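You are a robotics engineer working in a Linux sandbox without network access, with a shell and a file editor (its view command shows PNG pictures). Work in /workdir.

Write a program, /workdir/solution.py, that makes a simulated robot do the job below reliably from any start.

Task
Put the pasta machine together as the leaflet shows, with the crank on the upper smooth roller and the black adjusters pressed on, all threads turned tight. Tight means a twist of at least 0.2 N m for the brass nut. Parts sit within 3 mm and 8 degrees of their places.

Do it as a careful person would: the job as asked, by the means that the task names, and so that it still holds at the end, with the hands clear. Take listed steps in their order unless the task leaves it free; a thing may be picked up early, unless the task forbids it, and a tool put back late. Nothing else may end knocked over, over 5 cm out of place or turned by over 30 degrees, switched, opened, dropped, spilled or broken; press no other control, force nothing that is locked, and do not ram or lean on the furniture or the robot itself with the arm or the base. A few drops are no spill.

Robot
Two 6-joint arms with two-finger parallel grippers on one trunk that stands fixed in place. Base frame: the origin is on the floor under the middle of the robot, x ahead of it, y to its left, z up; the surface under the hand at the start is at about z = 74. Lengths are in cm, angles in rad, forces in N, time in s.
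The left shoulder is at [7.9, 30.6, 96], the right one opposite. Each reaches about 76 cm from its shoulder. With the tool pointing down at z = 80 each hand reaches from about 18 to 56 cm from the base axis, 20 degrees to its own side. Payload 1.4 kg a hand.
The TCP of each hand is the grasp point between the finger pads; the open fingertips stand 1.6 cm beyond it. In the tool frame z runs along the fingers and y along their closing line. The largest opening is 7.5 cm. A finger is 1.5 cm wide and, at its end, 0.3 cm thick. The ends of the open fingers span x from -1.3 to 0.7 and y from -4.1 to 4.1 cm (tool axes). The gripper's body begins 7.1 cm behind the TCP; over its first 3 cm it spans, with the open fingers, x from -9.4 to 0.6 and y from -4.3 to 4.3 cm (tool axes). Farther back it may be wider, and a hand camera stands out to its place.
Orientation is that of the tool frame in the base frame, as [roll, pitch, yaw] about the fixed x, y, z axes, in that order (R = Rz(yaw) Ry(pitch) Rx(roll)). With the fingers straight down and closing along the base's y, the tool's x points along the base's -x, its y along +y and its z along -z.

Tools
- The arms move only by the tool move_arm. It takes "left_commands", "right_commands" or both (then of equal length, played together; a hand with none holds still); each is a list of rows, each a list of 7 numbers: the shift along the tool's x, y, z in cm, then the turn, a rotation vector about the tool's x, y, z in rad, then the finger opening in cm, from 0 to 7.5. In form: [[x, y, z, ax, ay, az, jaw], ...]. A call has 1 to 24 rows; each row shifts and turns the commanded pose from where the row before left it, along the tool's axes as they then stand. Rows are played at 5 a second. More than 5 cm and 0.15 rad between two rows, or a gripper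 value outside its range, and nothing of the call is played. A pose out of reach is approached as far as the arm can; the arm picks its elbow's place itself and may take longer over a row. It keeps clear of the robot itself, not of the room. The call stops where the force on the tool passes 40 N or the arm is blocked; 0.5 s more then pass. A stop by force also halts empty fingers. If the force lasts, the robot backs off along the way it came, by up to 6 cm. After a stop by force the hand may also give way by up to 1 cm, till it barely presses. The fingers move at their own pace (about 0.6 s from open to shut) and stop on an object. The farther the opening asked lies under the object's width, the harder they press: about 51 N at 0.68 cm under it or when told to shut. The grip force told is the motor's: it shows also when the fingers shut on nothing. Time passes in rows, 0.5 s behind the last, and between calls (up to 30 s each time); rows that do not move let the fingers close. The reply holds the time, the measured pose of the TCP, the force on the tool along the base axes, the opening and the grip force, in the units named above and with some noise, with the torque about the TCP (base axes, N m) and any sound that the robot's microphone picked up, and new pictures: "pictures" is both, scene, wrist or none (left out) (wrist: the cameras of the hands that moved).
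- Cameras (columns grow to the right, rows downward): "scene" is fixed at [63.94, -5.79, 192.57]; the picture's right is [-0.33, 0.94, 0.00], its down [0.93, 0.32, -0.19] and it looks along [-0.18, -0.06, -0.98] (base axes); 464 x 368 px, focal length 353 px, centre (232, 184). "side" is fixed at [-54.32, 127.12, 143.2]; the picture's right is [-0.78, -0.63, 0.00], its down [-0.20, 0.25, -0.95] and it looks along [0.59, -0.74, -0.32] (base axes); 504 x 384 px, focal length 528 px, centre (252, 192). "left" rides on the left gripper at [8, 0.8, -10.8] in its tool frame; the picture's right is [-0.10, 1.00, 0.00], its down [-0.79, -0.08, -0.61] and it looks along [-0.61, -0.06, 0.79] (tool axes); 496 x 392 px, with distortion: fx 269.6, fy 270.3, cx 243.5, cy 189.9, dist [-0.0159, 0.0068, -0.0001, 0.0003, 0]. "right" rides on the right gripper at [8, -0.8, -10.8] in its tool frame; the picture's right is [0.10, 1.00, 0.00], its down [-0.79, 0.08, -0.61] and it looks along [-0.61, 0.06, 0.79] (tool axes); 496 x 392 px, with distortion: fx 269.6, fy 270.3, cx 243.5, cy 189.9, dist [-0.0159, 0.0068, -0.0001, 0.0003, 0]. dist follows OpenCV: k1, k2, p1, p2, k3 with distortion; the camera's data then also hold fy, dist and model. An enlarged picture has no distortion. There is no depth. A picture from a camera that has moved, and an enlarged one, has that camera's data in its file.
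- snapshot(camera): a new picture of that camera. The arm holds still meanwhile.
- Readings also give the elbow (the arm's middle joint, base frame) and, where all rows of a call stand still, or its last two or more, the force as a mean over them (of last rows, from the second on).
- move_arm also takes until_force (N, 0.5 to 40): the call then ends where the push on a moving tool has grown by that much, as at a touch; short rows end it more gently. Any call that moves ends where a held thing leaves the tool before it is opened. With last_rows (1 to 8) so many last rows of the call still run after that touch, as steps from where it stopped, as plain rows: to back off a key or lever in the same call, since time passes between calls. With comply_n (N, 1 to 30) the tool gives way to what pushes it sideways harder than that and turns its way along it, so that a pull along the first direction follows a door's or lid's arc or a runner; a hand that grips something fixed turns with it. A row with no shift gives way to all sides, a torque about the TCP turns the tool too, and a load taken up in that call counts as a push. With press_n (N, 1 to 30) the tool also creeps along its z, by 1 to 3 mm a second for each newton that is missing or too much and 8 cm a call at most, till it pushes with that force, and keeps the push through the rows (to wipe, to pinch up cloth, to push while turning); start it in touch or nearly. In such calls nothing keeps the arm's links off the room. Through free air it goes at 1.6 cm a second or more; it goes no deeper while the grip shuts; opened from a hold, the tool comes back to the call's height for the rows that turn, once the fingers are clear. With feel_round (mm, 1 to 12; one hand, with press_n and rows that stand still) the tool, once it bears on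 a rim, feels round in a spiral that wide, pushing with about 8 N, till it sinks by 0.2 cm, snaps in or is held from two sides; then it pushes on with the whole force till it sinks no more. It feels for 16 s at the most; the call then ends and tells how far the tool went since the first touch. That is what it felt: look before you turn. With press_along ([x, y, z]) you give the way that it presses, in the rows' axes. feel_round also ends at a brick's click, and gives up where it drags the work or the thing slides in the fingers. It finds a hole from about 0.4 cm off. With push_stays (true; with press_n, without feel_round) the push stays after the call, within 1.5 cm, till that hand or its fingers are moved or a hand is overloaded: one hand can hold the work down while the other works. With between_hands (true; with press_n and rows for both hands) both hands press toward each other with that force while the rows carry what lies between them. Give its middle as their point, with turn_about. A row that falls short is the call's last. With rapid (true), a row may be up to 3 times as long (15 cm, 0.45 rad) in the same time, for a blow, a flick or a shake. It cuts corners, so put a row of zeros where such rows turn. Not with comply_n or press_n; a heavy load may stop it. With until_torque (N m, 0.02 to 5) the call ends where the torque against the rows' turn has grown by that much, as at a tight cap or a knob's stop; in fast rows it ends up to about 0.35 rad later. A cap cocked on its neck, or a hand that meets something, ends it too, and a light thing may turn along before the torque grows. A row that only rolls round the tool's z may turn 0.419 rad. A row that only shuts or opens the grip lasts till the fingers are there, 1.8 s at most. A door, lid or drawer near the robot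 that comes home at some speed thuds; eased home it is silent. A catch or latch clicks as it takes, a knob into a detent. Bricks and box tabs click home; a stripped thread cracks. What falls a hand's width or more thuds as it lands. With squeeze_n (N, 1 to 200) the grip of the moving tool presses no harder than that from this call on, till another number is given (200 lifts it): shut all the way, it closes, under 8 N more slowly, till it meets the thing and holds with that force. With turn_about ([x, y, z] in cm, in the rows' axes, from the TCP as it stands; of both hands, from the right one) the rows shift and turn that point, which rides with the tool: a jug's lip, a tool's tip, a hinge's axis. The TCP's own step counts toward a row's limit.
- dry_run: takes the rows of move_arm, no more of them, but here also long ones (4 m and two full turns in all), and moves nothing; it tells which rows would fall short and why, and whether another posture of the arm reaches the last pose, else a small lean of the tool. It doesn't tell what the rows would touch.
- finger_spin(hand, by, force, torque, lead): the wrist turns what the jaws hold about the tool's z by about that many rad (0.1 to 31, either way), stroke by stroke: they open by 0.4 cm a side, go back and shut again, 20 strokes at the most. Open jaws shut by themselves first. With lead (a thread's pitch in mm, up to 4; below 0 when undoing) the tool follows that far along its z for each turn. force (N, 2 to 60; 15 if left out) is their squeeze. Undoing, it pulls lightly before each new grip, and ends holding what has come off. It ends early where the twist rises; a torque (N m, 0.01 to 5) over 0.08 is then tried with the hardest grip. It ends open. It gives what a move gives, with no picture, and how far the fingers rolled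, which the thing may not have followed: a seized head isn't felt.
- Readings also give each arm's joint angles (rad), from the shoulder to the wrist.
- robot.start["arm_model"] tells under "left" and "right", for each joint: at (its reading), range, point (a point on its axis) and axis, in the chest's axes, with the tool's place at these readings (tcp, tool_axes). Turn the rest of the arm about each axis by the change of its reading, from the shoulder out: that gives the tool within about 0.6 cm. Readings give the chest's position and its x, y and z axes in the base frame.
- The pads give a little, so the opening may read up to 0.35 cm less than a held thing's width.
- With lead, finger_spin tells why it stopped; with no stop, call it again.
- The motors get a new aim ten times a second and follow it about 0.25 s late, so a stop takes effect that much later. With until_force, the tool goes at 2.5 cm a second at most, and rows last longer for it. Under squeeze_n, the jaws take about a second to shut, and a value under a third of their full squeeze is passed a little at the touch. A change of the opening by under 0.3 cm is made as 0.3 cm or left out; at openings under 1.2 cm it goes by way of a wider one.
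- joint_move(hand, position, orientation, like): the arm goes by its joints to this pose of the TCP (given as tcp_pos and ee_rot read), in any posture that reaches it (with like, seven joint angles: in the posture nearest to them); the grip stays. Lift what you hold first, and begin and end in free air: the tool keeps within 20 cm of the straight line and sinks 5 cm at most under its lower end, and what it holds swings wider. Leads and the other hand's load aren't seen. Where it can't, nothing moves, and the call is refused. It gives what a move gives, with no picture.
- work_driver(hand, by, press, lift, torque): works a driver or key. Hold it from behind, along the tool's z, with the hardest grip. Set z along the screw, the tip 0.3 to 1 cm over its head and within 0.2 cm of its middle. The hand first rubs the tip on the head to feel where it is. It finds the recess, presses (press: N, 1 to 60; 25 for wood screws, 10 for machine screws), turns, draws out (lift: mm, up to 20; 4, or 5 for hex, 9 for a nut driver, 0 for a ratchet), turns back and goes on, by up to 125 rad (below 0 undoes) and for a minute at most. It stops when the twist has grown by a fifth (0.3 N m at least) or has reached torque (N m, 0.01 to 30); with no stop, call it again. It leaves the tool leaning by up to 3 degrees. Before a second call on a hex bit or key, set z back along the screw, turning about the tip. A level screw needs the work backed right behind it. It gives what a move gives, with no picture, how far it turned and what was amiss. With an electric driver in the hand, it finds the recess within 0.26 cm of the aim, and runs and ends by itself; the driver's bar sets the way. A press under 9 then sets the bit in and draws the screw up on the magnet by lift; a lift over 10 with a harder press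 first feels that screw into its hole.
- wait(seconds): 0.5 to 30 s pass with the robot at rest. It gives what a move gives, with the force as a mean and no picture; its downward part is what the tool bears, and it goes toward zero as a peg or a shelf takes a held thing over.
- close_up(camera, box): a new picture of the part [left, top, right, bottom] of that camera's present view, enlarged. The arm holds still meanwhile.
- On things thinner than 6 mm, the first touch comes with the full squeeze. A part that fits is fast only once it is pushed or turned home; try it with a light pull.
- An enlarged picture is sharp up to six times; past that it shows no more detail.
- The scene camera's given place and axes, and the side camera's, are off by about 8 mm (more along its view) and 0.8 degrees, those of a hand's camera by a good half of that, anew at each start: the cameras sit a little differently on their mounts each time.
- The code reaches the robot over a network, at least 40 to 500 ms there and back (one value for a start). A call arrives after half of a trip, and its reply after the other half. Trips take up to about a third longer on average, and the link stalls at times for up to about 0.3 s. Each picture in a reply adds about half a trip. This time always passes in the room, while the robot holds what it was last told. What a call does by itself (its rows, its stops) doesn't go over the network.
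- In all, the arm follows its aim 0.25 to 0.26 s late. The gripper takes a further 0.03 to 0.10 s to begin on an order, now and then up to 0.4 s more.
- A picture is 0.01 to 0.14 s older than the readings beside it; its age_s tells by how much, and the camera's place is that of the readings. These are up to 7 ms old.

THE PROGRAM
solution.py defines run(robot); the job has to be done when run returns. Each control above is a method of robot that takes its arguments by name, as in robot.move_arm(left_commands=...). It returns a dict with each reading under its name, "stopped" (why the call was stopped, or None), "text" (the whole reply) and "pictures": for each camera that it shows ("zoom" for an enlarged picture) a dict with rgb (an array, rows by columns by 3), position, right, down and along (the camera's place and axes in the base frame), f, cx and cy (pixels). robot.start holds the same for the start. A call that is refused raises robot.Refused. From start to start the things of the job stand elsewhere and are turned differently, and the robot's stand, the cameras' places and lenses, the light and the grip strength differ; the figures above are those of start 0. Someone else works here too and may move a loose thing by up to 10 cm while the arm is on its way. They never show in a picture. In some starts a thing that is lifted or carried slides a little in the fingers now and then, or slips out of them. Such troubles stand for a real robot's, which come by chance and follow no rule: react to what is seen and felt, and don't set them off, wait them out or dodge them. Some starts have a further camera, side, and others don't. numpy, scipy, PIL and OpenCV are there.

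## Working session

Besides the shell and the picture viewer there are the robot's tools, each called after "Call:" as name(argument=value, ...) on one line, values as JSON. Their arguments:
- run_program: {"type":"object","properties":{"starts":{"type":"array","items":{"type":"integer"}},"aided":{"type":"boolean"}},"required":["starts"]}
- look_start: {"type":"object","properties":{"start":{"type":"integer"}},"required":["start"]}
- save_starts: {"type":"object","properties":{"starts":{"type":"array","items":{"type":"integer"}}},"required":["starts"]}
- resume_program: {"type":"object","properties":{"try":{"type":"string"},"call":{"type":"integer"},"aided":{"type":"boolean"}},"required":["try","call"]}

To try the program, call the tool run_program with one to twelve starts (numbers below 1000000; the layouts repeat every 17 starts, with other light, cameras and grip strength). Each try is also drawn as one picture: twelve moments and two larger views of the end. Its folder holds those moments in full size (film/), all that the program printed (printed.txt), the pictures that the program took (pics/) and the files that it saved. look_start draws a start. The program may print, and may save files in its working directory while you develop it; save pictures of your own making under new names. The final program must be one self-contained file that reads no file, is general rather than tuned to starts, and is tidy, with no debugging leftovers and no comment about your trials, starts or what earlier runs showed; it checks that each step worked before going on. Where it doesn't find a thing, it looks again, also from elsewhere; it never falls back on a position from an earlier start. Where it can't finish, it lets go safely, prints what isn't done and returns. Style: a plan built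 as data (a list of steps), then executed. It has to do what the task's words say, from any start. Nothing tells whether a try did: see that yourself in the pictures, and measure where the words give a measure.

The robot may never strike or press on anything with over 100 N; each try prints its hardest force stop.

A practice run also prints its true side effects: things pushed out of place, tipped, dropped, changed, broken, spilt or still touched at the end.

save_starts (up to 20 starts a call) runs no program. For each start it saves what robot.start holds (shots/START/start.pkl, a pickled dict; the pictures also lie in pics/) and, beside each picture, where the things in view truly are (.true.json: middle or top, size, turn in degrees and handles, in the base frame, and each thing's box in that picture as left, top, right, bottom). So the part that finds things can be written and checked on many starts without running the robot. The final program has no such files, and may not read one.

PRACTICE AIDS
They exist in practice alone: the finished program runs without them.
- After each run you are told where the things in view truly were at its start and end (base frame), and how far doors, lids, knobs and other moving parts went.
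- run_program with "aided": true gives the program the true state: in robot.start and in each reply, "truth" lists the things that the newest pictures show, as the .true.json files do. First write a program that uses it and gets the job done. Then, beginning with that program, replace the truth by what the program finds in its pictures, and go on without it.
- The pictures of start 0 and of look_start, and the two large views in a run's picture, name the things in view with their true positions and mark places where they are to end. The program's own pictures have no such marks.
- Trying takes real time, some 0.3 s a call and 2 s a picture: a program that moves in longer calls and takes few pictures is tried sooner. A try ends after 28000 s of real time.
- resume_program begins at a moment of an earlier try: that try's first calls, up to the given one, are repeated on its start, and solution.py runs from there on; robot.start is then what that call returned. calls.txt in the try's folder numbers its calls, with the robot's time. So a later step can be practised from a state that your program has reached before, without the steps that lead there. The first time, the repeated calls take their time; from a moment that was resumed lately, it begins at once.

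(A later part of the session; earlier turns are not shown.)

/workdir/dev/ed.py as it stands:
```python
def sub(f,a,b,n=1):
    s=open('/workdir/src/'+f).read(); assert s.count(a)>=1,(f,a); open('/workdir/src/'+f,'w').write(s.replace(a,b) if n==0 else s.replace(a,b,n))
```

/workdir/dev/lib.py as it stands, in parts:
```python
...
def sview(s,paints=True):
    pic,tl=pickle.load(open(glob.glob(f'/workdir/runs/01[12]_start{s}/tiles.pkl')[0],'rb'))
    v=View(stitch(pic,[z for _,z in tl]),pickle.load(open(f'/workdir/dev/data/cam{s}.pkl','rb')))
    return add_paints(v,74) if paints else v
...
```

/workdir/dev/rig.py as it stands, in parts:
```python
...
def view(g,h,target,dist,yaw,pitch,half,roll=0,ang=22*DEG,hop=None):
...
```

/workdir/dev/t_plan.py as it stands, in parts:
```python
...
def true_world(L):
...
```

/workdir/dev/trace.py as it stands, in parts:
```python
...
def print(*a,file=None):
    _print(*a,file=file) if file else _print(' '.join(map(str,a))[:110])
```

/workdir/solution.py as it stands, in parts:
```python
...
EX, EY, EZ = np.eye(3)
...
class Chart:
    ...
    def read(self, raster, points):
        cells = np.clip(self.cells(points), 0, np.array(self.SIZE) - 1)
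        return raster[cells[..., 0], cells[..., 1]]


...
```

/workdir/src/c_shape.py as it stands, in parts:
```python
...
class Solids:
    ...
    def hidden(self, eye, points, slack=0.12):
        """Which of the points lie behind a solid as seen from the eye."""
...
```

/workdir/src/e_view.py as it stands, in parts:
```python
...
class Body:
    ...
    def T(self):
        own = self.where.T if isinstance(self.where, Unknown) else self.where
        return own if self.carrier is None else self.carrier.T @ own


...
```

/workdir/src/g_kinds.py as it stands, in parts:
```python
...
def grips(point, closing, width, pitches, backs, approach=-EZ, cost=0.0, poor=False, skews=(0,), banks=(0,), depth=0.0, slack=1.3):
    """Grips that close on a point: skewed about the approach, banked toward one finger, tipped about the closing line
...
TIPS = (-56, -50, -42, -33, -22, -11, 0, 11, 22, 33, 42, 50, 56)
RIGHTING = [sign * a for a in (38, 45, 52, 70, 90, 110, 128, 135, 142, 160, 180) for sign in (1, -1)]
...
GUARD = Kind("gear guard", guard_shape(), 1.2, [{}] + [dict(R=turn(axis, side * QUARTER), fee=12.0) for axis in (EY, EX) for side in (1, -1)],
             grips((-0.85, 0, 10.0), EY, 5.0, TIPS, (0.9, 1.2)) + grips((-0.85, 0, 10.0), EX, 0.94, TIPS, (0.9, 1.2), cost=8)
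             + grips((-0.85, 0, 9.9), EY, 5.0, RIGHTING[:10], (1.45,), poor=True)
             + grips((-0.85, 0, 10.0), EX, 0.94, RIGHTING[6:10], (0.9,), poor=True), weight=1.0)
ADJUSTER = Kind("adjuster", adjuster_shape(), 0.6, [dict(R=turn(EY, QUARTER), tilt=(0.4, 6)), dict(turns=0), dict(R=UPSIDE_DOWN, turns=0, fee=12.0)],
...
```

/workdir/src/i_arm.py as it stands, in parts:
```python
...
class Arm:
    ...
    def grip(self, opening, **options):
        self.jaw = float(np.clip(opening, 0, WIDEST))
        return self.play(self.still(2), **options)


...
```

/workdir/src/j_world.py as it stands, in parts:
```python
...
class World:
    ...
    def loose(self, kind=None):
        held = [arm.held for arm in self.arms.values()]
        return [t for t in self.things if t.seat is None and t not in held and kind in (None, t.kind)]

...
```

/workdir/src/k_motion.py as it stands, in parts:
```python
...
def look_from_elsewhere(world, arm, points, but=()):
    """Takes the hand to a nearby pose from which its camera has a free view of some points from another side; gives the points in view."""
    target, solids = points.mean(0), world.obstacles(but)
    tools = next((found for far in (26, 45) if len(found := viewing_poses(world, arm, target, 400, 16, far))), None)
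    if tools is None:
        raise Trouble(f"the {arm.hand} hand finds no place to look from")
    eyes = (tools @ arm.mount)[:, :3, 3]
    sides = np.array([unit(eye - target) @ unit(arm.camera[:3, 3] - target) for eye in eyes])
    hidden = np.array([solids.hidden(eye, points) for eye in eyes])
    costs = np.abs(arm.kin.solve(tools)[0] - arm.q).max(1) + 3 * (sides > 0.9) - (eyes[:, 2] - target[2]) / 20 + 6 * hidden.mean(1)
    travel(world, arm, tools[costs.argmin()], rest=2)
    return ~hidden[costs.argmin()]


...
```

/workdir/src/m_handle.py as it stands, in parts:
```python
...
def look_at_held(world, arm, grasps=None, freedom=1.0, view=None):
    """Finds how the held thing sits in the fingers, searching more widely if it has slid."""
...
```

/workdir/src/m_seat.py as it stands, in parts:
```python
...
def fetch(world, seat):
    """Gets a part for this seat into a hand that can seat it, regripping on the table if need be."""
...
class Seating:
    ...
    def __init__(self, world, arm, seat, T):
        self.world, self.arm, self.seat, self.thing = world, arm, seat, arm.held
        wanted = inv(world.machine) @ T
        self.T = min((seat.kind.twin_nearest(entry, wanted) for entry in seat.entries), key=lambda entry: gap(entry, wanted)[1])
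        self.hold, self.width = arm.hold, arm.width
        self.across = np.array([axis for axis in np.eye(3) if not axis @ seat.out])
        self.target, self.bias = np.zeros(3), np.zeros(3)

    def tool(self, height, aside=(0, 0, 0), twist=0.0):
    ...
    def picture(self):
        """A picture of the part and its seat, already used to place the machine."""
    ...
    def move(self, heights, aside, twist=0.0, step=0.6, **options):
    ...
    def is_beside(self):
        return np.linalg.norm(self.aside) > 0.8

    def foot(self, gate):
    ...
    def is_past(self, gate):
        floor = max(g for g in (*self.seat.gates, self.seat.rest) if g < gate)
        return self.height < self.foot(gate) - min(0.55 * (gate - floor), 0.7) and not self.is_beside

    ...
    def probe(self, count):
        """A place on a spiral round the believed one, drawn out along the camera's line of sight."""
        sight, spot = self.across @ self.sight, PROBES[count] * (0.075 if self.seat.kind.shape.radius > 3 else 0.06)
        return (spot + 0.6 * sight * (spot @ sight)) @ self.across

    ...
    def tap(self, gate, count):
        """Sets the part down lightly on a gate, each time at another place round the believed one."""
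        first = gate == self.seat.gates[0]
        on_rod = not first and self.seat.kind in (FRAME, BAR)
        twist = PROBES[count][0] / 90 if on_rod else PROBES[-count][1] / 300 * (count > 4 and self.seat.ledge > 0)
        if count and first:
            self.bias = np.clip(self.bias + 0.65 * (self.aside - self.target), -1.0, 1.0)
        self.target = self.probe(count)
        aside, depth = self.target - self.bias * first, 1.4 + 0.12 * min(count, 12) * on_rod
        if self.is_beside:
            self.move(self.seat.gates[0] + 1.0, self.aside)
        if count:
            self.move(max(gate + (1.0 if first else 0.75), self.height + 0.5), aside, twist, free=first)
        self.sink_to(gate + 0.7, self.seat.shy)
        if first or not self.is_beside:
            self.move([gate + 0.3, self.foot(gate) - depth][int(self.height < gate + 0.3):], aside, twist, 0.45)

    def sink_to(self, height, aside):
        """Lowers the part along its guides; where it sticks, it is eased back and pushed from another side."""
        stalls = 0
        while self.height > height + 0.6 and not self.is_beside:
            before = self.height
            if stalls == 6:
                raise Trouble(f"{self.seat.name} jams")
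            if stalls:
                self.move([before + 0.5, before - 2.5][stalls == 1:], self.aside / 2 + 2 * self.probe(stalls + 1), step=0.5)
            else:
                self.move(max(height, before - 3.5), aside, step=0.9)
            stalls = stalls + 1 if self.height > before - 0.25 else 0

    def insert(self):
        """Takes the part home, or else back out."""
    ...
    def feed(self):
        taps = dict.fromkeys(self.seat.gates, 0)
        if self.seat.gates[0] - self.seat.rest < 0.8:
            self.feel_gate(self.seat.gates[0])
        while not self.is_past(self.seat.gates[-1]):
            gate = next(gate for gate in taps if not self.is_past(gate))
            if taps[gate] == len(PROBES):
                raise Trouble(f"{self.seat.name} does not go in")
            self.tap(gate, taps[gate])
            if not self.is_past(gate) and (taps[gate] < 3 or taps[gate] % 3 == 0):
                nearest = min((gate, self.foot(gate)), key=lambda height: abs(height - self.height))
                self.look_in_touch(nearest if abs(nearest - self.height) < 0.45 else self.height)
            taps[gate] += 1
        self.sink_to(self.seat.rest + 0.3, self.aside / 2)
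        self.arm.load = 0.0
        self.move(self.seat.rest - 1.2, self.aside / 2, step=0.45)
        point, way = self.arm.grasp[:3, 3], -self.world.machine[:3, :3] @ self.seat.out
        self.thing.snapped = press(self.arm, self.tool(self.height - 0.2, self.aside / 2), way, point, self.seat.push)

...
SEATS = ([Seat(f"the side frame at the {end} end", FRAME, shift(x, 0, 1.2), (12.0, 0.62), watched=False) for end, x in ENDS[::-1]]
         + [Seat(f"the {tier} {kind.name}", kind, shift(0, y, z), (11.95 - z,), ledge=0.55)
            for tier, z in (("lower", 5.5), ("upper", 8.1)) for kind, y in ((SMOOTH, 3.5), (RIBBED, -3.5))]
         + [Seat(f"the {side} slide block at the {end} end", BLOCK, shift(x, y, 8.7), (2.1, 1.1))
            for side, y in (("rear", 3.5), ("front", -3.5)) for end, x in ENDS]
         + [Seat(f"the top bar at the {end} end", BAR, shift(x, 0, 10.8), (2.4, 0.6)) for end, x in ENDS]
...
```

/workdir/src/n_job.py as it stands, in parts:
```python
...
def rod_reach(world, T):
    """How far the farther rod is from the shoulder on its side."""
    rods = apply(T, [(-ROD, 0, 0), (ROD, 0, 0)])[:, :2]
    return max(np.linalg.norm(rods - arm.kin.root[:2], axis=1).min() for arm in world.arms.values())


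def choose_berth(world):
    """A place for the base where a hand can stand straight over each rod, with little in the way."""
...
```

```bash
cd /workdir/dev; python3 - <<'E'
from ed import sub
sub('m_seat.py','''        self.target, self.bias = np.zeros(3), np.zeros(3)
''','''        self.target, self.bias, self.tapped = np.zeros(3), np.zeros(3), None
''')
sub('m_seat.py','''        return np.linalg.norm(self.aside) > 0.8
''','''        return np.linalg.norm(self.aside) > (1.5 if self.seat.kind is GUARD else 0.8)
''')
sub('m_seat.py','''        if count and first:
            self.bias = np.clip(self.bias + 0.65 * (self.aside - self.target), -1.0, 1.0)
        self.target = self.probe(count)
        aside, depth = self.target - self.bias * first, 1.4 + 0.12 * min(count, 12) * on_rod
''','''        if first and self.tapped == gate:
            self.bias = np.clip(self.bias + 0.65 * (self.aside - self.target), -1.0, 1.0)
        self.target, self.tapped = self.probe(count), gate
        aside, depth = self.target - self.bias * first, 1.4 + 0.12 * min(count, 12) * on_rod - 0.35 * (self.seat.kind is GUARD)
''')
sub('m_seat.py','''            if not self.is_past(gate) and (taps[gate] < 3 or taps[gate] % 3 == 0):
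                nearest''','''            if not self.is_past(gate) and self.seat.kind is GUARD and taps[gate] % 3 == 2:
                self.move(self.height + 0.8, self.seat.shy)
                look_at_held(self.world, self.arm, view=self.picture())
            elif not self.is_past(gate) and (taps[gate] < 3 or taps[gate] % 3 == 0):
                nearest''')
sub('m_seat.py','''        taps = dict.fromkeys(self.seat.gates, 0)
''','''        taps, self.tapped = dict.fromkeys(self.seat.gates, 0), None
''')
sub('k_motion.py','''from another side; gives the points in view."""''','''from another side."""''')
sub('k_motion.py','''    return ~hidden[costs.argmin()]
''','')
E
grep -n "= look_from_elsewhere\|look_from_elsewhere(.*\]\s*$" ../src/*.py | head; cat > /tmp/tg.py <<'E'
import sys; sys.path.insert(0,'/workdir/dev')
from t_plan import *
import t_plan
gs=[s for s in SEATS if s.kind is GUARD][0]
for L in map(int,sys.argv[1:]):
    os.environ['DX']='1.0'; w=true_world(L); out=[]; hand={}
    def pick_(world,arm,thing,T,grip):
        hand['t']=thing; out.append('%s%s%.0f%s/w%.0f'%(thing.kind.name.split()[-1][:2],arm.hand[0].upper(),math.degrees(math.acos(-(T@grip.T)[2,2])),'p'*grip.poor,grip.width)); return True
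    def put_(world,arm,T): hand['t'].T=T; out[-1]+='~'
    lib.pick=pick_; lib.put_down=put_; lib.use=lambda w,a:a; lib.look_over_table=lambda w:None; lib.search_closely=lambda *a:None
    if rod_reach(w,w.machine)>45: w.calibration.machine=choose_berth(w)
    for s in SEATS[:SEATS.index(gs)]:
        c=w.loose(s.kind)
        if c: c[0].seat=s.T
    try: fetch(w,gs)
    except Trouble as e: out.append(str(e))
    print(L,out,flush=True)
E
(python3 /tmp/tg.py 0 1 2 3 4 5 6 7 8 > /tmp/a.txt &  python3 /tmp/tg.py 9 10 11 12 13 14 15 16 > /tmp/b.txt; wait); cat /tmp/a.txt /tmp/b.txt
```

```text
0 ['guL56/w5~', 'guL11/w5']
1 ['guL70p/w1~', 'guL0/w5']
2 ['guL33/w5~', 'guL11/w5']
3 ['guL70p/w1~', 'guL11/w5']
4 ['guR50/w5~', 'guL11/w5']
5 ['guL56/w5~', 'guL11/w5']
6 ['guL70p/w1~', 'guL11/w5']
7 ['guL70p/w1~', 'guL11/w5']
8 ['guL50/w5~', 'guL22/w5']
9 ['guR56/w5~', 'guL11/w5']
10 ['guL42/w5~', 'guL11/w5']
11 ['guL56/w5~', 'guR11/w5']
12 ['guL70p/w1~', 'guR0/w5~', 'guR11/w5']
13 ['guL56/w5~', 'guL11/w5']
14 ['guL56/w5~', 'guL11/w5']
15 ['guL56/w5~', 'guL11/w5']
16 ['guL56/w5~', 'guL22/w5']
```

```bash
cd /workdir/dev; python3 - <<'E'
from ed import sub
sub('g_kinds.py','''grips((-0.85, 0, 10.0), EX, 0.94, TIPS, (0.9, 1.2), cost=8)
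             + grips((-0.85, 0, 9.9), EY, 5.0, RIGHTING[:10], (1.45,), poor=True)
             + grips((-0.85, 0, 10.0), EX, 0.94, RIGHTING[6:10], (0.9,), poor=True), weight=1.0)''',
'''grips((-0.85, 0, 10.0), EX, 0.94, TIPS, (0.9, 1.2), cost=9)
             + grips((-0.85, 0, 9.9), EY, 5.0, RIGHTING[:10], (1.45,), cost=2, poor=True)
             + grips((-0.85, 0, 10.0), EX, 0.94, TIPS, (0.9,), poor=True, skews=(-15, 0, 15), depth=1.5)
             + grips((-0.85, 0, 10.0), EX, 0.94, RIGHTING[6:10], (0.9,), cost=3, poor=True), weight=1.0)''')
E
(python3 /tmp/tg.py 1 3 6 > /tmp/a.txt &  python3 /tmp/tg.py 7 12 16 > /tmp/b.txt; wait); cat /tmp/a.txt /tmp/b.txt; cd ..; python3 dev/build.py dev/trace.py; python3 -c "import ast;ast.parse(open('solution.py').read())"
```

```text
1 ['guL42p/w1~', 'guL11/w5']
3 ['guL50p/w1~', 'guL11/w5']
6 ['guL56p/w1~', 'guL11/w5']
7 ['guL70p/w1~', 'guL11/w5']
12 ['guL56p/w1~', 'guR33/w5~', 'guR11/w5']
16 ['guL56/w5~', 'guL22/w5']
```

Call:
run_program(starts=[88,89,90,91,92,93])

```text
start 88: the program ran to its end; ended at 1745 s after 917 calls; force stops 0; side effects: none; picture: runs/048_start88/film.png
truly, at the start (base frame, cm): machine base middle [57.3, 5.9, 80.6], turned -92.0 degrees; smooth roller middle [44.0, 38.6, 76.6], turned -85.0 degrees; ribbed roller middle [50.5, 39.1, 76.6], turned -85.0 degrees; smooth roller middle [63.4, 46.7, 75.5], turned 43.0 degrees; ribbed roller middle [37.5, 38.0, 76.6], turned -85.0 degrees; slide block middle [40.6, 24.5, 75.0], turned -6.0 degrees; slide block middle [45.8, 10.5, 75.0], turned -22.0 degrees; side frame middle [60.2, -20.1, 79.9], turned -93.0 degrees; top bar middle [43.3, -20.8, 76.3], turned -88.0 degrees; slide block middle [44.4, -9.0, 75.0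], turned 2.0 degrees; slide block middle [44.4, 19.4, 75.0], turned -94.0 degrees; side frame middle [59.9, -27.0, 79.9], turned -93.0 degrees; top bar middle [41.9, -26.8, 76.3], turned -103.0 degrees; gear guard middle [66.6, 26.5, 79.4], turned 119.0 degrees; crank handle middle [40.8, 1.5, 75.0], turned -90.0 degrees; brass nut middle [56.2, -12.5, 74.9], turned -134.0 degrees
truly, at the end (base frame, cm): machine base middle [44.2, 1.6, 80.6], turned -94.0 degrees; smooth roller middle [47.6, -0.9, 79.5], turned -94.0 degrees; ribbed roller middle [40.6, -0.5, 82.1], turned -94.0 degrees; smooth roller middle [47.5, -0.8, 82.1], turned -94.0 degrees; ribbed roller middle [40.5, -0.4, 79.5], turned -94.0 degrees; slide block middle [48.1, 7.9, 83.6], turned 86.0 degrees; slide block middle [47.0, -8.6, 83.6], turned 86.0 degrees; side frame middle [43.5, -8.4, 80.3], turned -94.0 degrees; top bar middle [44.6, 8.1, 85.8], turned -94.0 degrees; slide block middle [41.2, 8.4, 83.6], turned -94.0 degrees; slide block middle [40.1, -8.2, 83.6], turned -94.0 degrees; side frame middle [44.6, 8.1, 80.3], turned -94.0 degrees; top bar middle [43.5, -8.5, 85.8], turned -94.0 degrees; gear guard middle [44.9, 11.1, 80.6], turned -94.0 degrees; crank handle middle [46.6, -13.3, 79.2], turned -94.0 degrees; brass nut middle [44.6, 8.1, 86.9], turned -103.0 degrees
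the pasta machine is put together

start 89: the program ran to its end; ended at 2716 s after 1344 calls; force stops 0; side effects: none; picture: runs/048_start89/film.png
truly, at the start (base frame, cm): machine base middle [45.9, 8.5, 80.6], turned -90.0 degrees; smooth roller middle [38.0, 37.9, 76.6], turned -94.0 degrees; ribbed roller middle [63.4, 20.7, 75.3], turned -91.0 degrees; smooth roller middle [54.6, 40.0, 75.5], turned -113.0 degrees; ribbed roller middle [31.6, 38.3, 76.6], turned -94.0 degrees; slide block middle [45.7, 25.0, 75.0], turned -81.0 degrees; slide block middle [34.6, 16.6, 75.0], turned 17.0 degrees; side frame middle [61.1, -19.9, 79.9], turned -94.0 degrees; top bar middle [38.3, -37.2, 75.1], turned 103.0 degrees; slide block middle [25.4, 17.3, 75.0], turned 92.0 degrees; slide block middle [56.9, 19.3, 75.0], turned 120.0 degrees; side frame middle [60.6, -26.9, 79.9], turned -94.0 degrees; top bar middle [24.4, -30.5, 75.1], turned 2.0 degrees; gear guard middle [60.5, -3.7, 79.4], turned -130.0 degrees; crank handle middle [31.4, 6.2, 75.0], turned -107.0 degrees; brass nut middle [46.0, -14.6, 74.9], turned -11.0 degrees
truly, at the end (base frame, cm): machine base middle [39.4, 5.2, 80.6], turned -92.0 degrees; smooth roller middle [42.8, 2.6, 79.5], turned -92.0 degrees; ribbed roller middle [35.8, 3.0, 82.1], turned -92.0 degrees; smooth roller middle [42.8, 2.9, 82.1], turned -92.0 degrees; ribbed roller middle [35.8, 3.0, 79.5], turned -92.0 degrees; slide block middle [43.2, 11.7, 83.6], turned -92.0 degrees; slide block middle [42.5, -5.0, 83.6], turned -92.0 degrees; side frame middle [39.0, -4.9, 80.3], turned -92.0 degrees; top bar middle [39.1, -4.9, 85.8], turned -92.0 degrees; slide block middle [36.1, 11.9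, 83.6], turned 88.0 degrees; slide block middle [35.5, -4.8, 83.6], turned 88.0 degrees; side frame middle [39.6, 11.7, 80.3], turned -92.0 degrees; top bar middle [39.6, 11.7, 85.8], turned -92.0 degrees; gear guard middle [39.7, 14.7, 80.6], turned -92.0 degrees; crank handle middle [42.4, -9.6, 79.2], turned -92.0 degrees; brass nut middle [39.1, -4.9, 86.9], turned 11.0 degrees
fit the side frame at the guard end: the side frame at the guard end does not go in
fit the side frame at the guard end: the side frame at the guard end does not go in
fit the side frame at the guard end: the right arm finds no free way
fit the side frame at the guard end: the side frame is not where it was
fit the rear slide block at the crank end: the fingers missed the slide block
the pasta machine is put together

start 90: the program ran to its end; ended at 1884 s after 896 calls; force stops 0; side effects: none; picture: runs/048_start90/film.png
truly, at the start (base frame, cm): machine base middle [51.3, -1.9, 80.6], turned -90.0 degrees; smooth roller middle [39.1, 23.7, 76.6], turned -94.0 degrees; ribbed roller middle [45.6, 23.3, 76.6], turned -94.0 degrees; smooth roller middle [56.6, 30.7, 75.3], turned 98.0 degrees; ribbed roller middle [32.6, 24.1, 76.6], turned -94.0 degrees; slide block middle [33.7, -17.5, 75.0], turned -127.0 degrees; slide block middle [53.1, -18.8, 75.0], turned 60.0 degrees; side frame middle [57.5, -27.8, 79.9], turned -80.0 degrees; top bar middle [40.4, -24.4, 76.3], turned 61.0 degrees; slide block middle [59.8, 14.3, 75.0], turned -68.0 degrees; slide block middle [65.5, 7.9, 75.0], turned -143.0 degrees; side frame middle [58.7, -34.7, 79.9], turned -80.0 degrees; top bar middle [37.9, -30.8, 76.3], turned -124.0 degrees; gear guard middle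 [63.5, -3.4, 79.4], turned 166.0 degrees; crank handle middle [37.2, -9.9, 75.0], turned -83.0 degrees; brass nut middle [39.5, 5.9, 74.9], turned -13.0 degrees
truly, at the end (base frame, cm): machine base middle [38.9, -1.7, 80.6], turned -88.0 degrees; smooth roller middle [42.5, -3.9, 79.5], turned -88.0 degrees; ribbed roller middle [35.5, -4.2, 79.5], turned -88.0 degrees; smooth roller middle [42.5, -3.7, 82.1], turned -88.0 degrees; ribbed roller middle [35.5, -4.2, 82.1], turned -88.0 degrees; slide block middle [35.7, -11.9, 83.6], turned -88.0 degrees; slide block middle [42.2, 5.0, 83.6], turned 92.0 degrees; side frame middle [38.7, 4.9, 80.3], turned -88.0 degrees; top bar middle [39.2, -11.8, 85.8], turned -88.0 degrees; slide block middle [42.7, -11.6, 83.6], turned -88.0 degrees; slide block middle [35.3, 4.8, 83.6], turned -88.0 degrees; side frame middle [39.2, -11.8, 80.3], turned -88.0 degrees; top bar middle [38.8, 4.9, 85.8], turned -88.0 degrees; gear guard middle [38.6, 7.9, 80.6], turned -88.0 degrees; crank handle middle [42.9, -16.3, 79.2], turned -88.0 degrees; brass nut middle [39.3, -11.7, 86.9], turned 160.0 degrees
the pasta machine is put together

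start 91: the program ran to its end; ended at 1624 s after 1081 calls; force stops 0; side effects: none; picture: runs/048_start91/film.png
truly, at the start (base frame, cm): machine base middle [51.9, 10.6, 80.6], turned -89.0 degrees; smooth roller middle [37.7, 39.0, 76.6], turned -92.0 degrees; ribbed roller middle [44.2, 38.8, 76.6], turned -92.0 degrees; smooth roller middle [50.7, 38.6, 76.6], turned -92.0 degrees; ribbed roller middle [31.2, 39.2, 76.6], turned -92.0 degrees; slide block middle [34.8, 16.2, 75.0], turned 72.0 degrees; slide block middle [39.8, 12.7, 75.0], turned 12.0 degrees; side frame middle [60.0, -15.5, 79.9], turned -71.0 degrees; top bar middle [59.8, -11.2, 75.1], turned -67.0 degrees; slide block middle [62.8, 35.2, 75.0], turned -25.0 degrees; slide block middle [33.9, 8.6, 75.0], turned 105.0 degrees; side frame middle [62.3, -22.1, 79.9], turned -71.0 degrees; top bar middle [52.5, -36.4, 75.1], turned -175.0 degrees; gear guard middle [65.9, 6.8, 79.4], turned 29.0 degrees; crank handle middle [37.2, -6.6, 75.0], turned -87.0 degrees; brass nut middle [47.5, -24.4, 74.9], turned 162.0 degrees
truly, at the end (base frame, cm): machine base middle [44.6, 2.3, 80.6], turned -90.0 degrees; smooth roller middle [48.0, -0.1, 79.5], turned -90.0 degrees; ribbed roller middle [41.1, -0.2, 79.5], turned -90.0 degrees; smooth roller middle [48.1, -0.1, 82.1], turned -90.0 degrees; ribbed roller middle [41.0, -0.2, 82.1], turned -90.0 degrees; slide block middle [41.0, 8.7, 83.6], turned 90.0 degrees; slide block middle [48.1, -7.8, 83.6], turned 90.0 degrees; side frame middle [44.6, -7.8, 80.3], turned -90.0 degrees; top bar middle [59.8, -11.2, 75.1], turned -67.0 degrees; slide block middle [62.8, 35.2, 75.0], turned -25.0 degrees; slide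 block middle [48.1, 8.8, 83.6], turned -89.0 degrees; side frame middle [44.5, 8.8, 80.3], turned -90.0 degrees; top bar middle [52.5, -36.4, 75.1], turned -175.0 degrees; gear guard middle [65.9, 6.8, 79.4], turned 29.0 degrees; crank handle middle [41.1, -42.2, 75.0], turned 119.0 degrees; brass nut middle [47.5, -24.4, 74.9], turned 162.0 degrees
fit the rear slide block at the guard end: the fingers missed the slide block
fit the rear slide block at the guard end: the fingers missed the slide block
fit the rear slide block at the guard end: the fingers missed the slide block
fit the rear slide block at the guard end: the fingers missed the slide block
fit the front slide block at the crank end: no hand can get at the slide block
fit the front slide block at the crank end: no hand can get at the slide block
fit the front slide block at the crank end: no hand can get at the slide block
fit the front slide block at the crank end: no hand can get at the slide block
fit the front slide block at the crank end: no hand can get at the slide block
fit the front slide block at the crank end: no hand can get at the slide block
fit the front slide block at the crank end: no hand can get at the slide block
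fit the front slide block at the crank end: no hand can get at the slide block
not done: fit the front slide block at the crank end; fit the top bar at the guard end; fit the top bar at the

start 92: the program ran to its end; ended at 1875 s after 947 calls; force stops 0; side effects: none; picture: runs/048_start92/film.png
truly, at the start (base frame, cm): machine base middle [51.4, -0.6, 80.6], turned -91.0 degrees; smooth roller middle [39.2, 27.6, 76.6], turned -85.0 degrees; ribbed roller middle [62.8, 29.9, 75.3], turned 67.0 degrees; smooth roller middle [52.1, 28.7, 76.6], turned -85.0 degrees; ribbed roller middle [32.7, 27.1, 76.6], turned -85.0 degrees; slide block middle [37.8, 13.6, 75.0], turned 168.0 degrees; slide block middle [62.1, -13.2, 75.0], turned 137.0 degrees; side frame middle [54.7, -26.5, 79.9], turned -85.0 degrees; top bar middle [36.3, -29.3, 76.3], turned -102.0 degrees; slide block middle [63.1, -19.2, 75.0], turned -84.0 degrees; slide block middle [65.8, 7.1, 75.0], turned 147.0 degrees; side frame middle [55.3, -33.5, 79.9], turned -85.0 degrees; top bar middle [28.9, -38.3, 75.1], turned 24.0 degrees; gear guard middle [68.4, -0.7, 79.4], turned 59.0 degrees; crank handle middle [36.4, 1.4, 75.0], turned -84.0 degrees; brass nut middle [36.5, -12.7, 74.9], turned 16.0 degrees
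truly, at the end (base frame, cm): machine base middle [42.4, -0.6, 80.6], turned -85.0 degrees; smooth roller middle [46.1, -2.6, 79.5], turned -86.0 degrees; ribbed roller middle [39.2, -3.2, 82.1], turned -86.0 degrees; smooth roller middle [46.1, -2.5, 82.1], turned -85.0 degrees; ribbed roller middle [39.1, -3.1, 79.5], turned -86.0 degrees; slide block middle [38.4, 5.6, 83.6], turned -86.0 degrees; slide block middle [46.7, -10.3, 83.6], turned 95.0 degrees; side frame middle [43.2, -10.6, 80.3], turned -86.0 degrees; top bar middle [41.9, 5.9, 85.8], turned -86.0 degrees; slide block middle [45.4, 6.2, 83.6], turned -85.0 degrees; slide block middle [39.7, -10.9, 83.6], turned 95.0 degrees; side frame middle [41.9, 5.9, 80.3], turned -85.0 degrees; top bar middle [43.2, -10.6, 85.8], turned -85.0 degrees; gear guard middle [41.6, 8.9, 80.6], turned -86.0 degrees; crank handle middle [47.2, -15.0, 79.2], turned -86.0 degrees; brass nut middle [41.9, 5.9, 86.9], turned 59.0 degrees
the pasta machine is put together

start 93: the program ran to its end; ended at 1691 s after 916 calls; force stops 0; side effects: none; picture: runs/048_start93/film.png
truly, at the start (base frame, cm): machine base middle [45.5, 7.8, 80.6], turned -90.0 degrees; smooth roller middle [34.8, 37.3, 76.6], turned -90.0 degrees; ribbed roller middle [41.3, 37.3, 76.6], turned -90.0 degrees; smooth roller middle [54.6, 39.8, 75.3], turned 100.0 degrees; ribbed roller middle [28.3, 37.3, 76.6], turned -90.0 degrees; slide block middle [29.7, -1.3, 75.0], turned 21.0 degrees; slide block middle [24.1, 24.8, 75.0], turned 1.0 degrees; side frame middle [57.2, -17.9, 79.9], turned -77.0 degrees; top bar middle [31.1, -12.8, 76.3], turned -89.0 degrees; slide block middle [54.1, 23.0,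 75.0], turned 11.0 degrees; slide block middle [45.3, -10.7, 75.0], turned 152.0 degrees; side frame middle [58.8, -24.7, 79.9], turned -77.0 degrees; top bar middle [31.1, -18.8, 76.3], turned -89.0 degrees; gear guard middle [60.7, 6.8, 79.4], turned 23.0 degrees; crank handle middle [28.1, 14.2, 75.0], turned -86.0 degrees; brass nut middle [37.9, -28.2, 74.9], turned 164.0 degrees
truly, at the end (base frame, cm): machine base middle [41.9, 6.2, 80.6], turned -95.0 degrees; smooth roller middle [45.2, 3.6, 79.5], turned -95.0 degrees; ribbed roller middle [38.2, 4.0, 82.1], turned -95.0 degrees; smooth roller middle [45.2, 3.7, 82.1], turned -94.0 degrees; ribbed roller middle [38.2, 4.2, 79.5], turned -95.0 degrees; slide block middle [45.8, 12.5, 83.6], turned 86.0 degrees; slide block middle [38.9, 13.0, 83.6], turned 85.0 degrees; side frame middle [41.1, -3.9, 80.3], turned -95.0 degrees; top bar middle [42.4, 12.7, 85.8], turned -95.0 degrees; slide block middle [37.6, -3.6, 83.6], turned 85.0 degrees; slide block middle [44.6, -4.1, 83.6], turned 85.0 degrees; side frame middle [42.4, 12.7, 80.3], turned -95.0 degrees; top bar middle [41.0, -3.9, 85.8], turned -95.0 degrees; gear guard middle [42.7, 15.6, 80.6], turned -95.0 degrees; crank handle middle [44.1, -8.8, 79.2], turned -95.0 degrees; brass nut middle [42.4, 12.7, 86.9], turned -165.0 degrees
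the pasta machine is put together
```

```bash
cd /workdir; for s in 88 89 90 91 92 93; do echo == $s; grep -E "TROUBLE|LOST|DROP|TEXT|POOR" runs/048_start$s/log.txt | cut -c1-170 | head -24; done
```

```text
== 88
c825 p196 t1573 TEXT ['heard: snap'] 'snap'
c879 p207 t1681 TEXT ['heard: snap'] 'snap'
== 89
c293 p89 t592 TROUBLE the side frame at the guard end does not go in 
c399 p118 t793 TROUBLE the side frame at the guard end does not go in 
c445 p139 t880 TROUBLE the right arm finds no free way 
c483 p158 t951 TROUBLE the side frame is not where it was 
c719 p217 t1440 TEXT ["right hand out of reach, approached as far as the arm can: row 2 (row 2: the arm would meet the robot's body; short by 0.4 cm and 0.0 rad)"] None
c724 p217 t1448 TEXT ['right hand out of reach, approached as far as the arm can: row 4 (row 4: joint 4, 6 at its end (1 is at the shoulder); short by 0.7 cm and 0.017 ra
c724 p217 t1448 TROUBLE the fingers missed the slide block 
c1246 p323 t2525 TEXT ['heard: snap'] 'snap'
c1284 p330 t2606 TEXT ['the right forearm leant on something, up to 9 N'] None
c1285 p330 t2612 TEXT ['the right forearm leant on something, up to 7 N'] None
c1306 p334 t2648 TEXT ['heard: snap'] 'snap'
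== 90
c805 p183 t1698 TEXT ['heard: snap'] 'snap'
c860 p193 t1814 TEXT ['heard: snap'] 'snap'
== 91
c336 p143 t607 TEXT ["left hand out of reach, approached as far as the arm can: row 16 (row 16: the arm would meet the robot's body; short by 0.5 cm and 0.07 rad)"] None
c338 p144 t608 TEXT ["left hand out of reach, approached as far as the arm can: row 1 (row 1: the arm would meet the robot's body; short by 1.6 cm and 0.14 rad)"] None
c346 p144 t625 TROUBLE the fingers missed the slide block 
c402 p189 t677 TEXT ["right hand out of reach, approached as far as the arm can: row 1 (row 1: the arm would meet the robot's body; short by 1.1 cm and 0.017 rad)"] None
c406 p190 t680 TEXT ["right hand out of reach, approached as far as the arm can: row 1 (row 1: the arm would meet the robot's body; short by 1.0 cm and 0.017 rad)"] None
c414 p190 t697 TROUBLE the fingers missed the slide block 
c479 p239 t783 TEXT ["right hand out of reach, approached as far as the arm can: row 16 (row 16: the arm would meet the robot's body; short by 1.2 cm and 0.052 rad)"] Non
c483 p240 t786 TEXT ["right hand out of reach, approached as far as the arm can: row 1 (row 1: the arm would meet the robot's body; short by 0.5 cm and 0.017 rad)"] None
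c491 p240 t802 TROUBLE the fingers missed the slide block 
c556 p289 t886 TEXT ["right hand out of reach, approached as far as the arm can: row 17 (row 17: the arm would meet the robot's body; short by 1.0 cm and 0.122 rad)"] Non
c559 p290 t890 TEXT ["right hand out of reach, approached as far as the arm can: row 8 (row 8: the arm would meet the robot's body; short by 0.4 cm and 0.035 rad)"] None
c560 p290 t891 TEXT ["right hand out of reach, approached as far as the arm can: row 1 (row 1: the arm would meet the robot's body; short by 1.3 cm and 0.105 rad)"] None
c561 p290 t892 TEXT ["right hand out of reach, approached as far as the arm can: row 1 (row 1: the arm would meet the robot's body; short by 1.2 cm and 0.105 rad)"] None
c567 p290 t904 TROUBLE the fingers missed the slide block 
c888 p502 t1330 TROUBLE no hand can get at the slide block 
c906 p517 t1340 TROUBLE no hand can get at the slide block 
c934 p536 t1388 TROUBLE no hand can get at the slide block 
c965 p555 t1437 TROUBLE no hand can get at the slide block 
c993 p574 t1480 TROUBLE no hand can get at the slide block 
c1021 p593 t1524 TROUBLE no hand can get at the slide block 
c1049 p612 t1571 TROUBLE no hand can get at the slide block 
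c1079 p631 t1618 TROUBLE no hand can get at the slide block 
== 92
c840 p182 t1657 TEXT ['heard: snap'] 'snap'
c892 p192 t1759 TEXT ['heard: snap'] 'snap'
== 93
c836 p193 t1553 TEXT ['heard: snap'] 'snap'
c875 p200 t1622 TEXT ['heard: snap'] 'snap'
```

```bash
cd /workdir; awk '/STEP fit the rear slide block at the guard end/{f=1} f' runs/048_start91/log.txt | grep -vE " sight | move | rivals" | cut -c1-170 | head -70
```

```text
c334 p143 t601 STEP fit the rear slide block at the guard end
c336 p143 t607 TEXT ["left hand out of reach, approached as far as the arm can: row 16 (row 16: the arm would meet the robot's body; short by 0.5 cm and 0.07 rad)"] None
c337 p144 t607 thing slide block score 0.87 [ 0.05 -0.02  0.11] turn 1.4 [32.55  8.59 75.24]
c337 p144 t607 pick left slide block off 0.13 1.4 room 1.05 margin 0.77
c338 p144 t608 TEXT ["left hand out of reach, approached as far as the arm can: row 1 (row 1: the arm would meet the robot's body; short by 1.6 cm and 0.14 rad)"] None
c346 p144 t625 TROUBLE the fingers missed the slide block 
c365 p159 t633 survey gear guard [([64.4, 6.8, 79.5], 29, np.float64(0.72))]
c365 p159 t633 survey side frame []
c365 p159 t633 survey ribbed roller []
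c365 p159 t633 survey smooth roller []
c365 p159 t633 survey top bar [([58.2, -10.8, 75.9], -67, np.float64(0.89)), ([51.0, -35.9, 75.9], -175, np.float64(0.79))]
c365 p159 t633 survey crank [([39.8, -42.1, 75.2], 120, np.float64(0.72))]
c365 p159 t633 survey slide block [([32.5, 8.6, 75.1], 102, np.float64(0.83)), ([33.3, 16.2, 75.1], 74, np.float64(0.49)), ([57.4, 32.7, 75.1], 90, 0.45)]
c365 p159 t633 survey brass nut [([45.9, -30.1, 75.1], 0, np.float64(0.93)), ([46.1, -24.3, 75.1], 0, np.float64(0.93))]
c365 p159 t633 survey adjuster [([58.9, -37.7, 75.3], -80, np.float64(0.84)), ([41.0, -34.0, 75.3], 113, np.float64(0.81))]
c365 p159 t633 survey roller rack [([39.5, 39.5, 75.6], 88, np.float64(0.74))]
c365 p159 t633 survey frame rack [([59.6, -18.0, 75.0], 109, np.float64(0.75))]
c365 p159 t633 survey bar rack [([36.9, -20.3, 74.8], 90, np.float64(0.84))]
c382 p174 t645 survey gear guard [([64.4, 6.8, 79.5], 29, np.float64(0.72))]
c382 p174 t645 survey side frame []
c382 p174 t645 survey ribbed roller []
c382 p174 t645 survey smooth roller []
c382 p174 t645 survey top bar [([58.2, -10.8, 75.9], -67, np.float64(0.88)), ([51.0, -35.9, 75.9], -175, np.float64(0.8))]
c382 p174 t645 survey crank [([39.8, -42.1, 75.2], 120, np.float64(0.71))]
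c382 p174 t645 survey slide block [([32.5, 8.6, 75.1], 102, np.float64(0.85)), ([33.3, 16.2, 75.1], 73, np.float64(0.49)), ([57.4, 32.7, 75.1], 90, 0.45)]
c382 p174 t645 survey brass nut [([45.9, -30.1, 75.1], 0, np.float64(0.96)), ([46.1, -24.3, 75.1], 0, np.float64(0.93))]
c382 p174 t645 survey adjuster [([58.9, -37.7, 75.3], -80, np.float64(0.85)), ([41.0, -34.0, 75.3], 110, np.float64(0.82))]
c382 p174 t645 survey roller rack [([39.5, 39.5, 75.6], 88, np.float64(0.74))]
c382 p174 t645 survey frame rack [([59.6, -18.0, 75.0], 109, np.float64(0.76))]
c382 p174 t645 survey bar rack [([37.0, -20.3, 74.8], 90, np.float64(0.85))]
c399 p189 t658 survey gear guard [([64.4, 6.8, 79.5], 29, np.float64(0.72))]
c399 p189 t658 survey side frame []
c399 p189 t658 survey ribbed roller []
c399 p189 t658 survey smooth roller []
c399 p189 t658 survey top bar [([58.2, -10.8, 75.9], -67, np.float64(0.88)), ([51.0, -35.9, 75.9], -175, np.float64(0.8))]
c399 p189 t658 survey crank [([39.8, -42.1, 75.2], 120, np.float64(0.74))]
c399 p189 t658 survey slide block [([32.5, 8.6, 75.1], 102, np.float64(0.84)), ([33.3, 16.2, 75.1], 74, np.float64(0.49)), ([57.4, 32.7, 75.1], 90, 0.45)]
c399 p189 t658 survey brass nut [([45.9, -30.1, 75.1], 0, np.float64(0.96)), ([46.1, -24.3, 75.1], 0, np.float64(0.95))]
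c399 p189 t658 survey adjuster [([58.9, -37.7, 75.3], -80, np.float64(0.84)), ([41.0, -33.9, 75.3], 112, np.float64(0.81))]
c399 p189 t658 survey roller rack [([39.5, 39.5, 75.6], 88, np.float64(0.74))]
c399 p189 t658 survey frame rack [([59.2, -18.3, 75.0], 19, np.float64(0.79))]
c399 p189 t658 survey bar rack [([36.9, -20.3, 74.8], 90, np.float64(0.85))]
c399 p189 t658 STEP fit the rear slide block at the guard end
c402 p189 t677 TEXT ["right hand out of reach, approached as far as the arm can: row 1 (row 1: the arm would meet the robot's body; short by 1.1 cm and 0.017 rad)"] None
c405 p190 t678 thing slide block score 0.87 [-0.12  0.18  0.15] turn 2.3 [32.39  8.81 75.26]
c405 p190 t678 pick right slide block off 0.24 2.3 room 1.07 margin 1.13
c406 p190 t680 TEXT ["right hand out of reach, approached as far as the arm can: row 1 (row 1: the arm would meet the robot's body; short by 1.0 cm and 0.017 rad)"] None
c414 p190 t697 TROUBLE the fingers missed the slide block 
c433 p205 t708 survey gear guard [([64.4, 6.8, 79.5], 29, np.float64(0.72))]
c433 p205 t708 survey side frame []
c433 p205 t708 survey ribbed roller []
c433 p205 t708 survey smooth roller []
c433 p205 t708 survey top bar [([58.2, -10.8, 76.0], -67, np.float64(0.89)), ([51.0, -35.9, 75.9], -175, np.float64(0.8))]
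c433 p205 t708 survey crank [([39.8, -42.1, 75.2], 120, np.float64(0.74))]
c433 p205 t708 survey slide block [([32.5, 8.6, 75.1], 102, np.float64(0.84)), ([33.3, 16.2, 75.1], 73, np.float64(0.5)), ([57.4, 32.7, 75.1], 90, 0.45)]
c433 p205 t708 survey brass nut [([45.9, -30.1, 75.1], 0, np.float64(0.96)), ([46.1, -24.3, 75.1], 0, np.float64(0.96))]
c433 p205 t708 survey adjuster [([58.9, -37.7, 75.3], -80, np.float64(0.84)), ([41.0, -34.0, 75.3], 112, np.float64(0.82))]
c433 p205 t708 survey roller rack [([39.5, 39.5, 75.6], 88, np.float64(0.74))]
c433 p205 t708 survey frame rack [([59.2, -18.3, 75.0], 19, np.float64(0.79))]
c433 p205 t708 survey bar rack [([36.9, -20.3, 74.8], 90, np.float64(0.85))]
c450 p220 t724 survey gear guard [([64.4, 6.8, 79.5], 29, np.float64(0.72))]
c450 p220 t724 survey side frame []
c450 p220 t724 survey ribbed roller []
c450 p220 t724 survey smooth roller []
c450 p220 t724 survey top bar [([58.2, -10.8, 76.0], -67, np.float64(0.88)), ([51.0, -35.9, 75.8], -175, np.float64(0.81))]
c450 p220 t724 survey crank [([39.8, -42.1, 75.2], 120, np.float64(0.71))]
c450 p220 t724 survey slide block [([32.5, 8.6, 75.1], 102, np.float64(0.84)), ([33.3, 16.2, 75.1], 74, np.float64(0.49)), ([57.4, 32.7, 75.1], 90, 0.45)]
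c450 p220 t724 survey brass nut [([46.1, -24.3, 75.1], 0, np.float64(0.93)), ([45.9, -30.1, 75.1], 0, np.float64(0.92))]
c450 p220 t724 survey adjuster [([58.9, -37.7, 75.3], -80, np.float64(0.83)), ([41.0, -34.0, 75.3], 111, np.float64(0.82))]
c450 p220 t724 survey roller rack [([39.5, 39.5, 75.6], 88, np.float64(0.75))]
```

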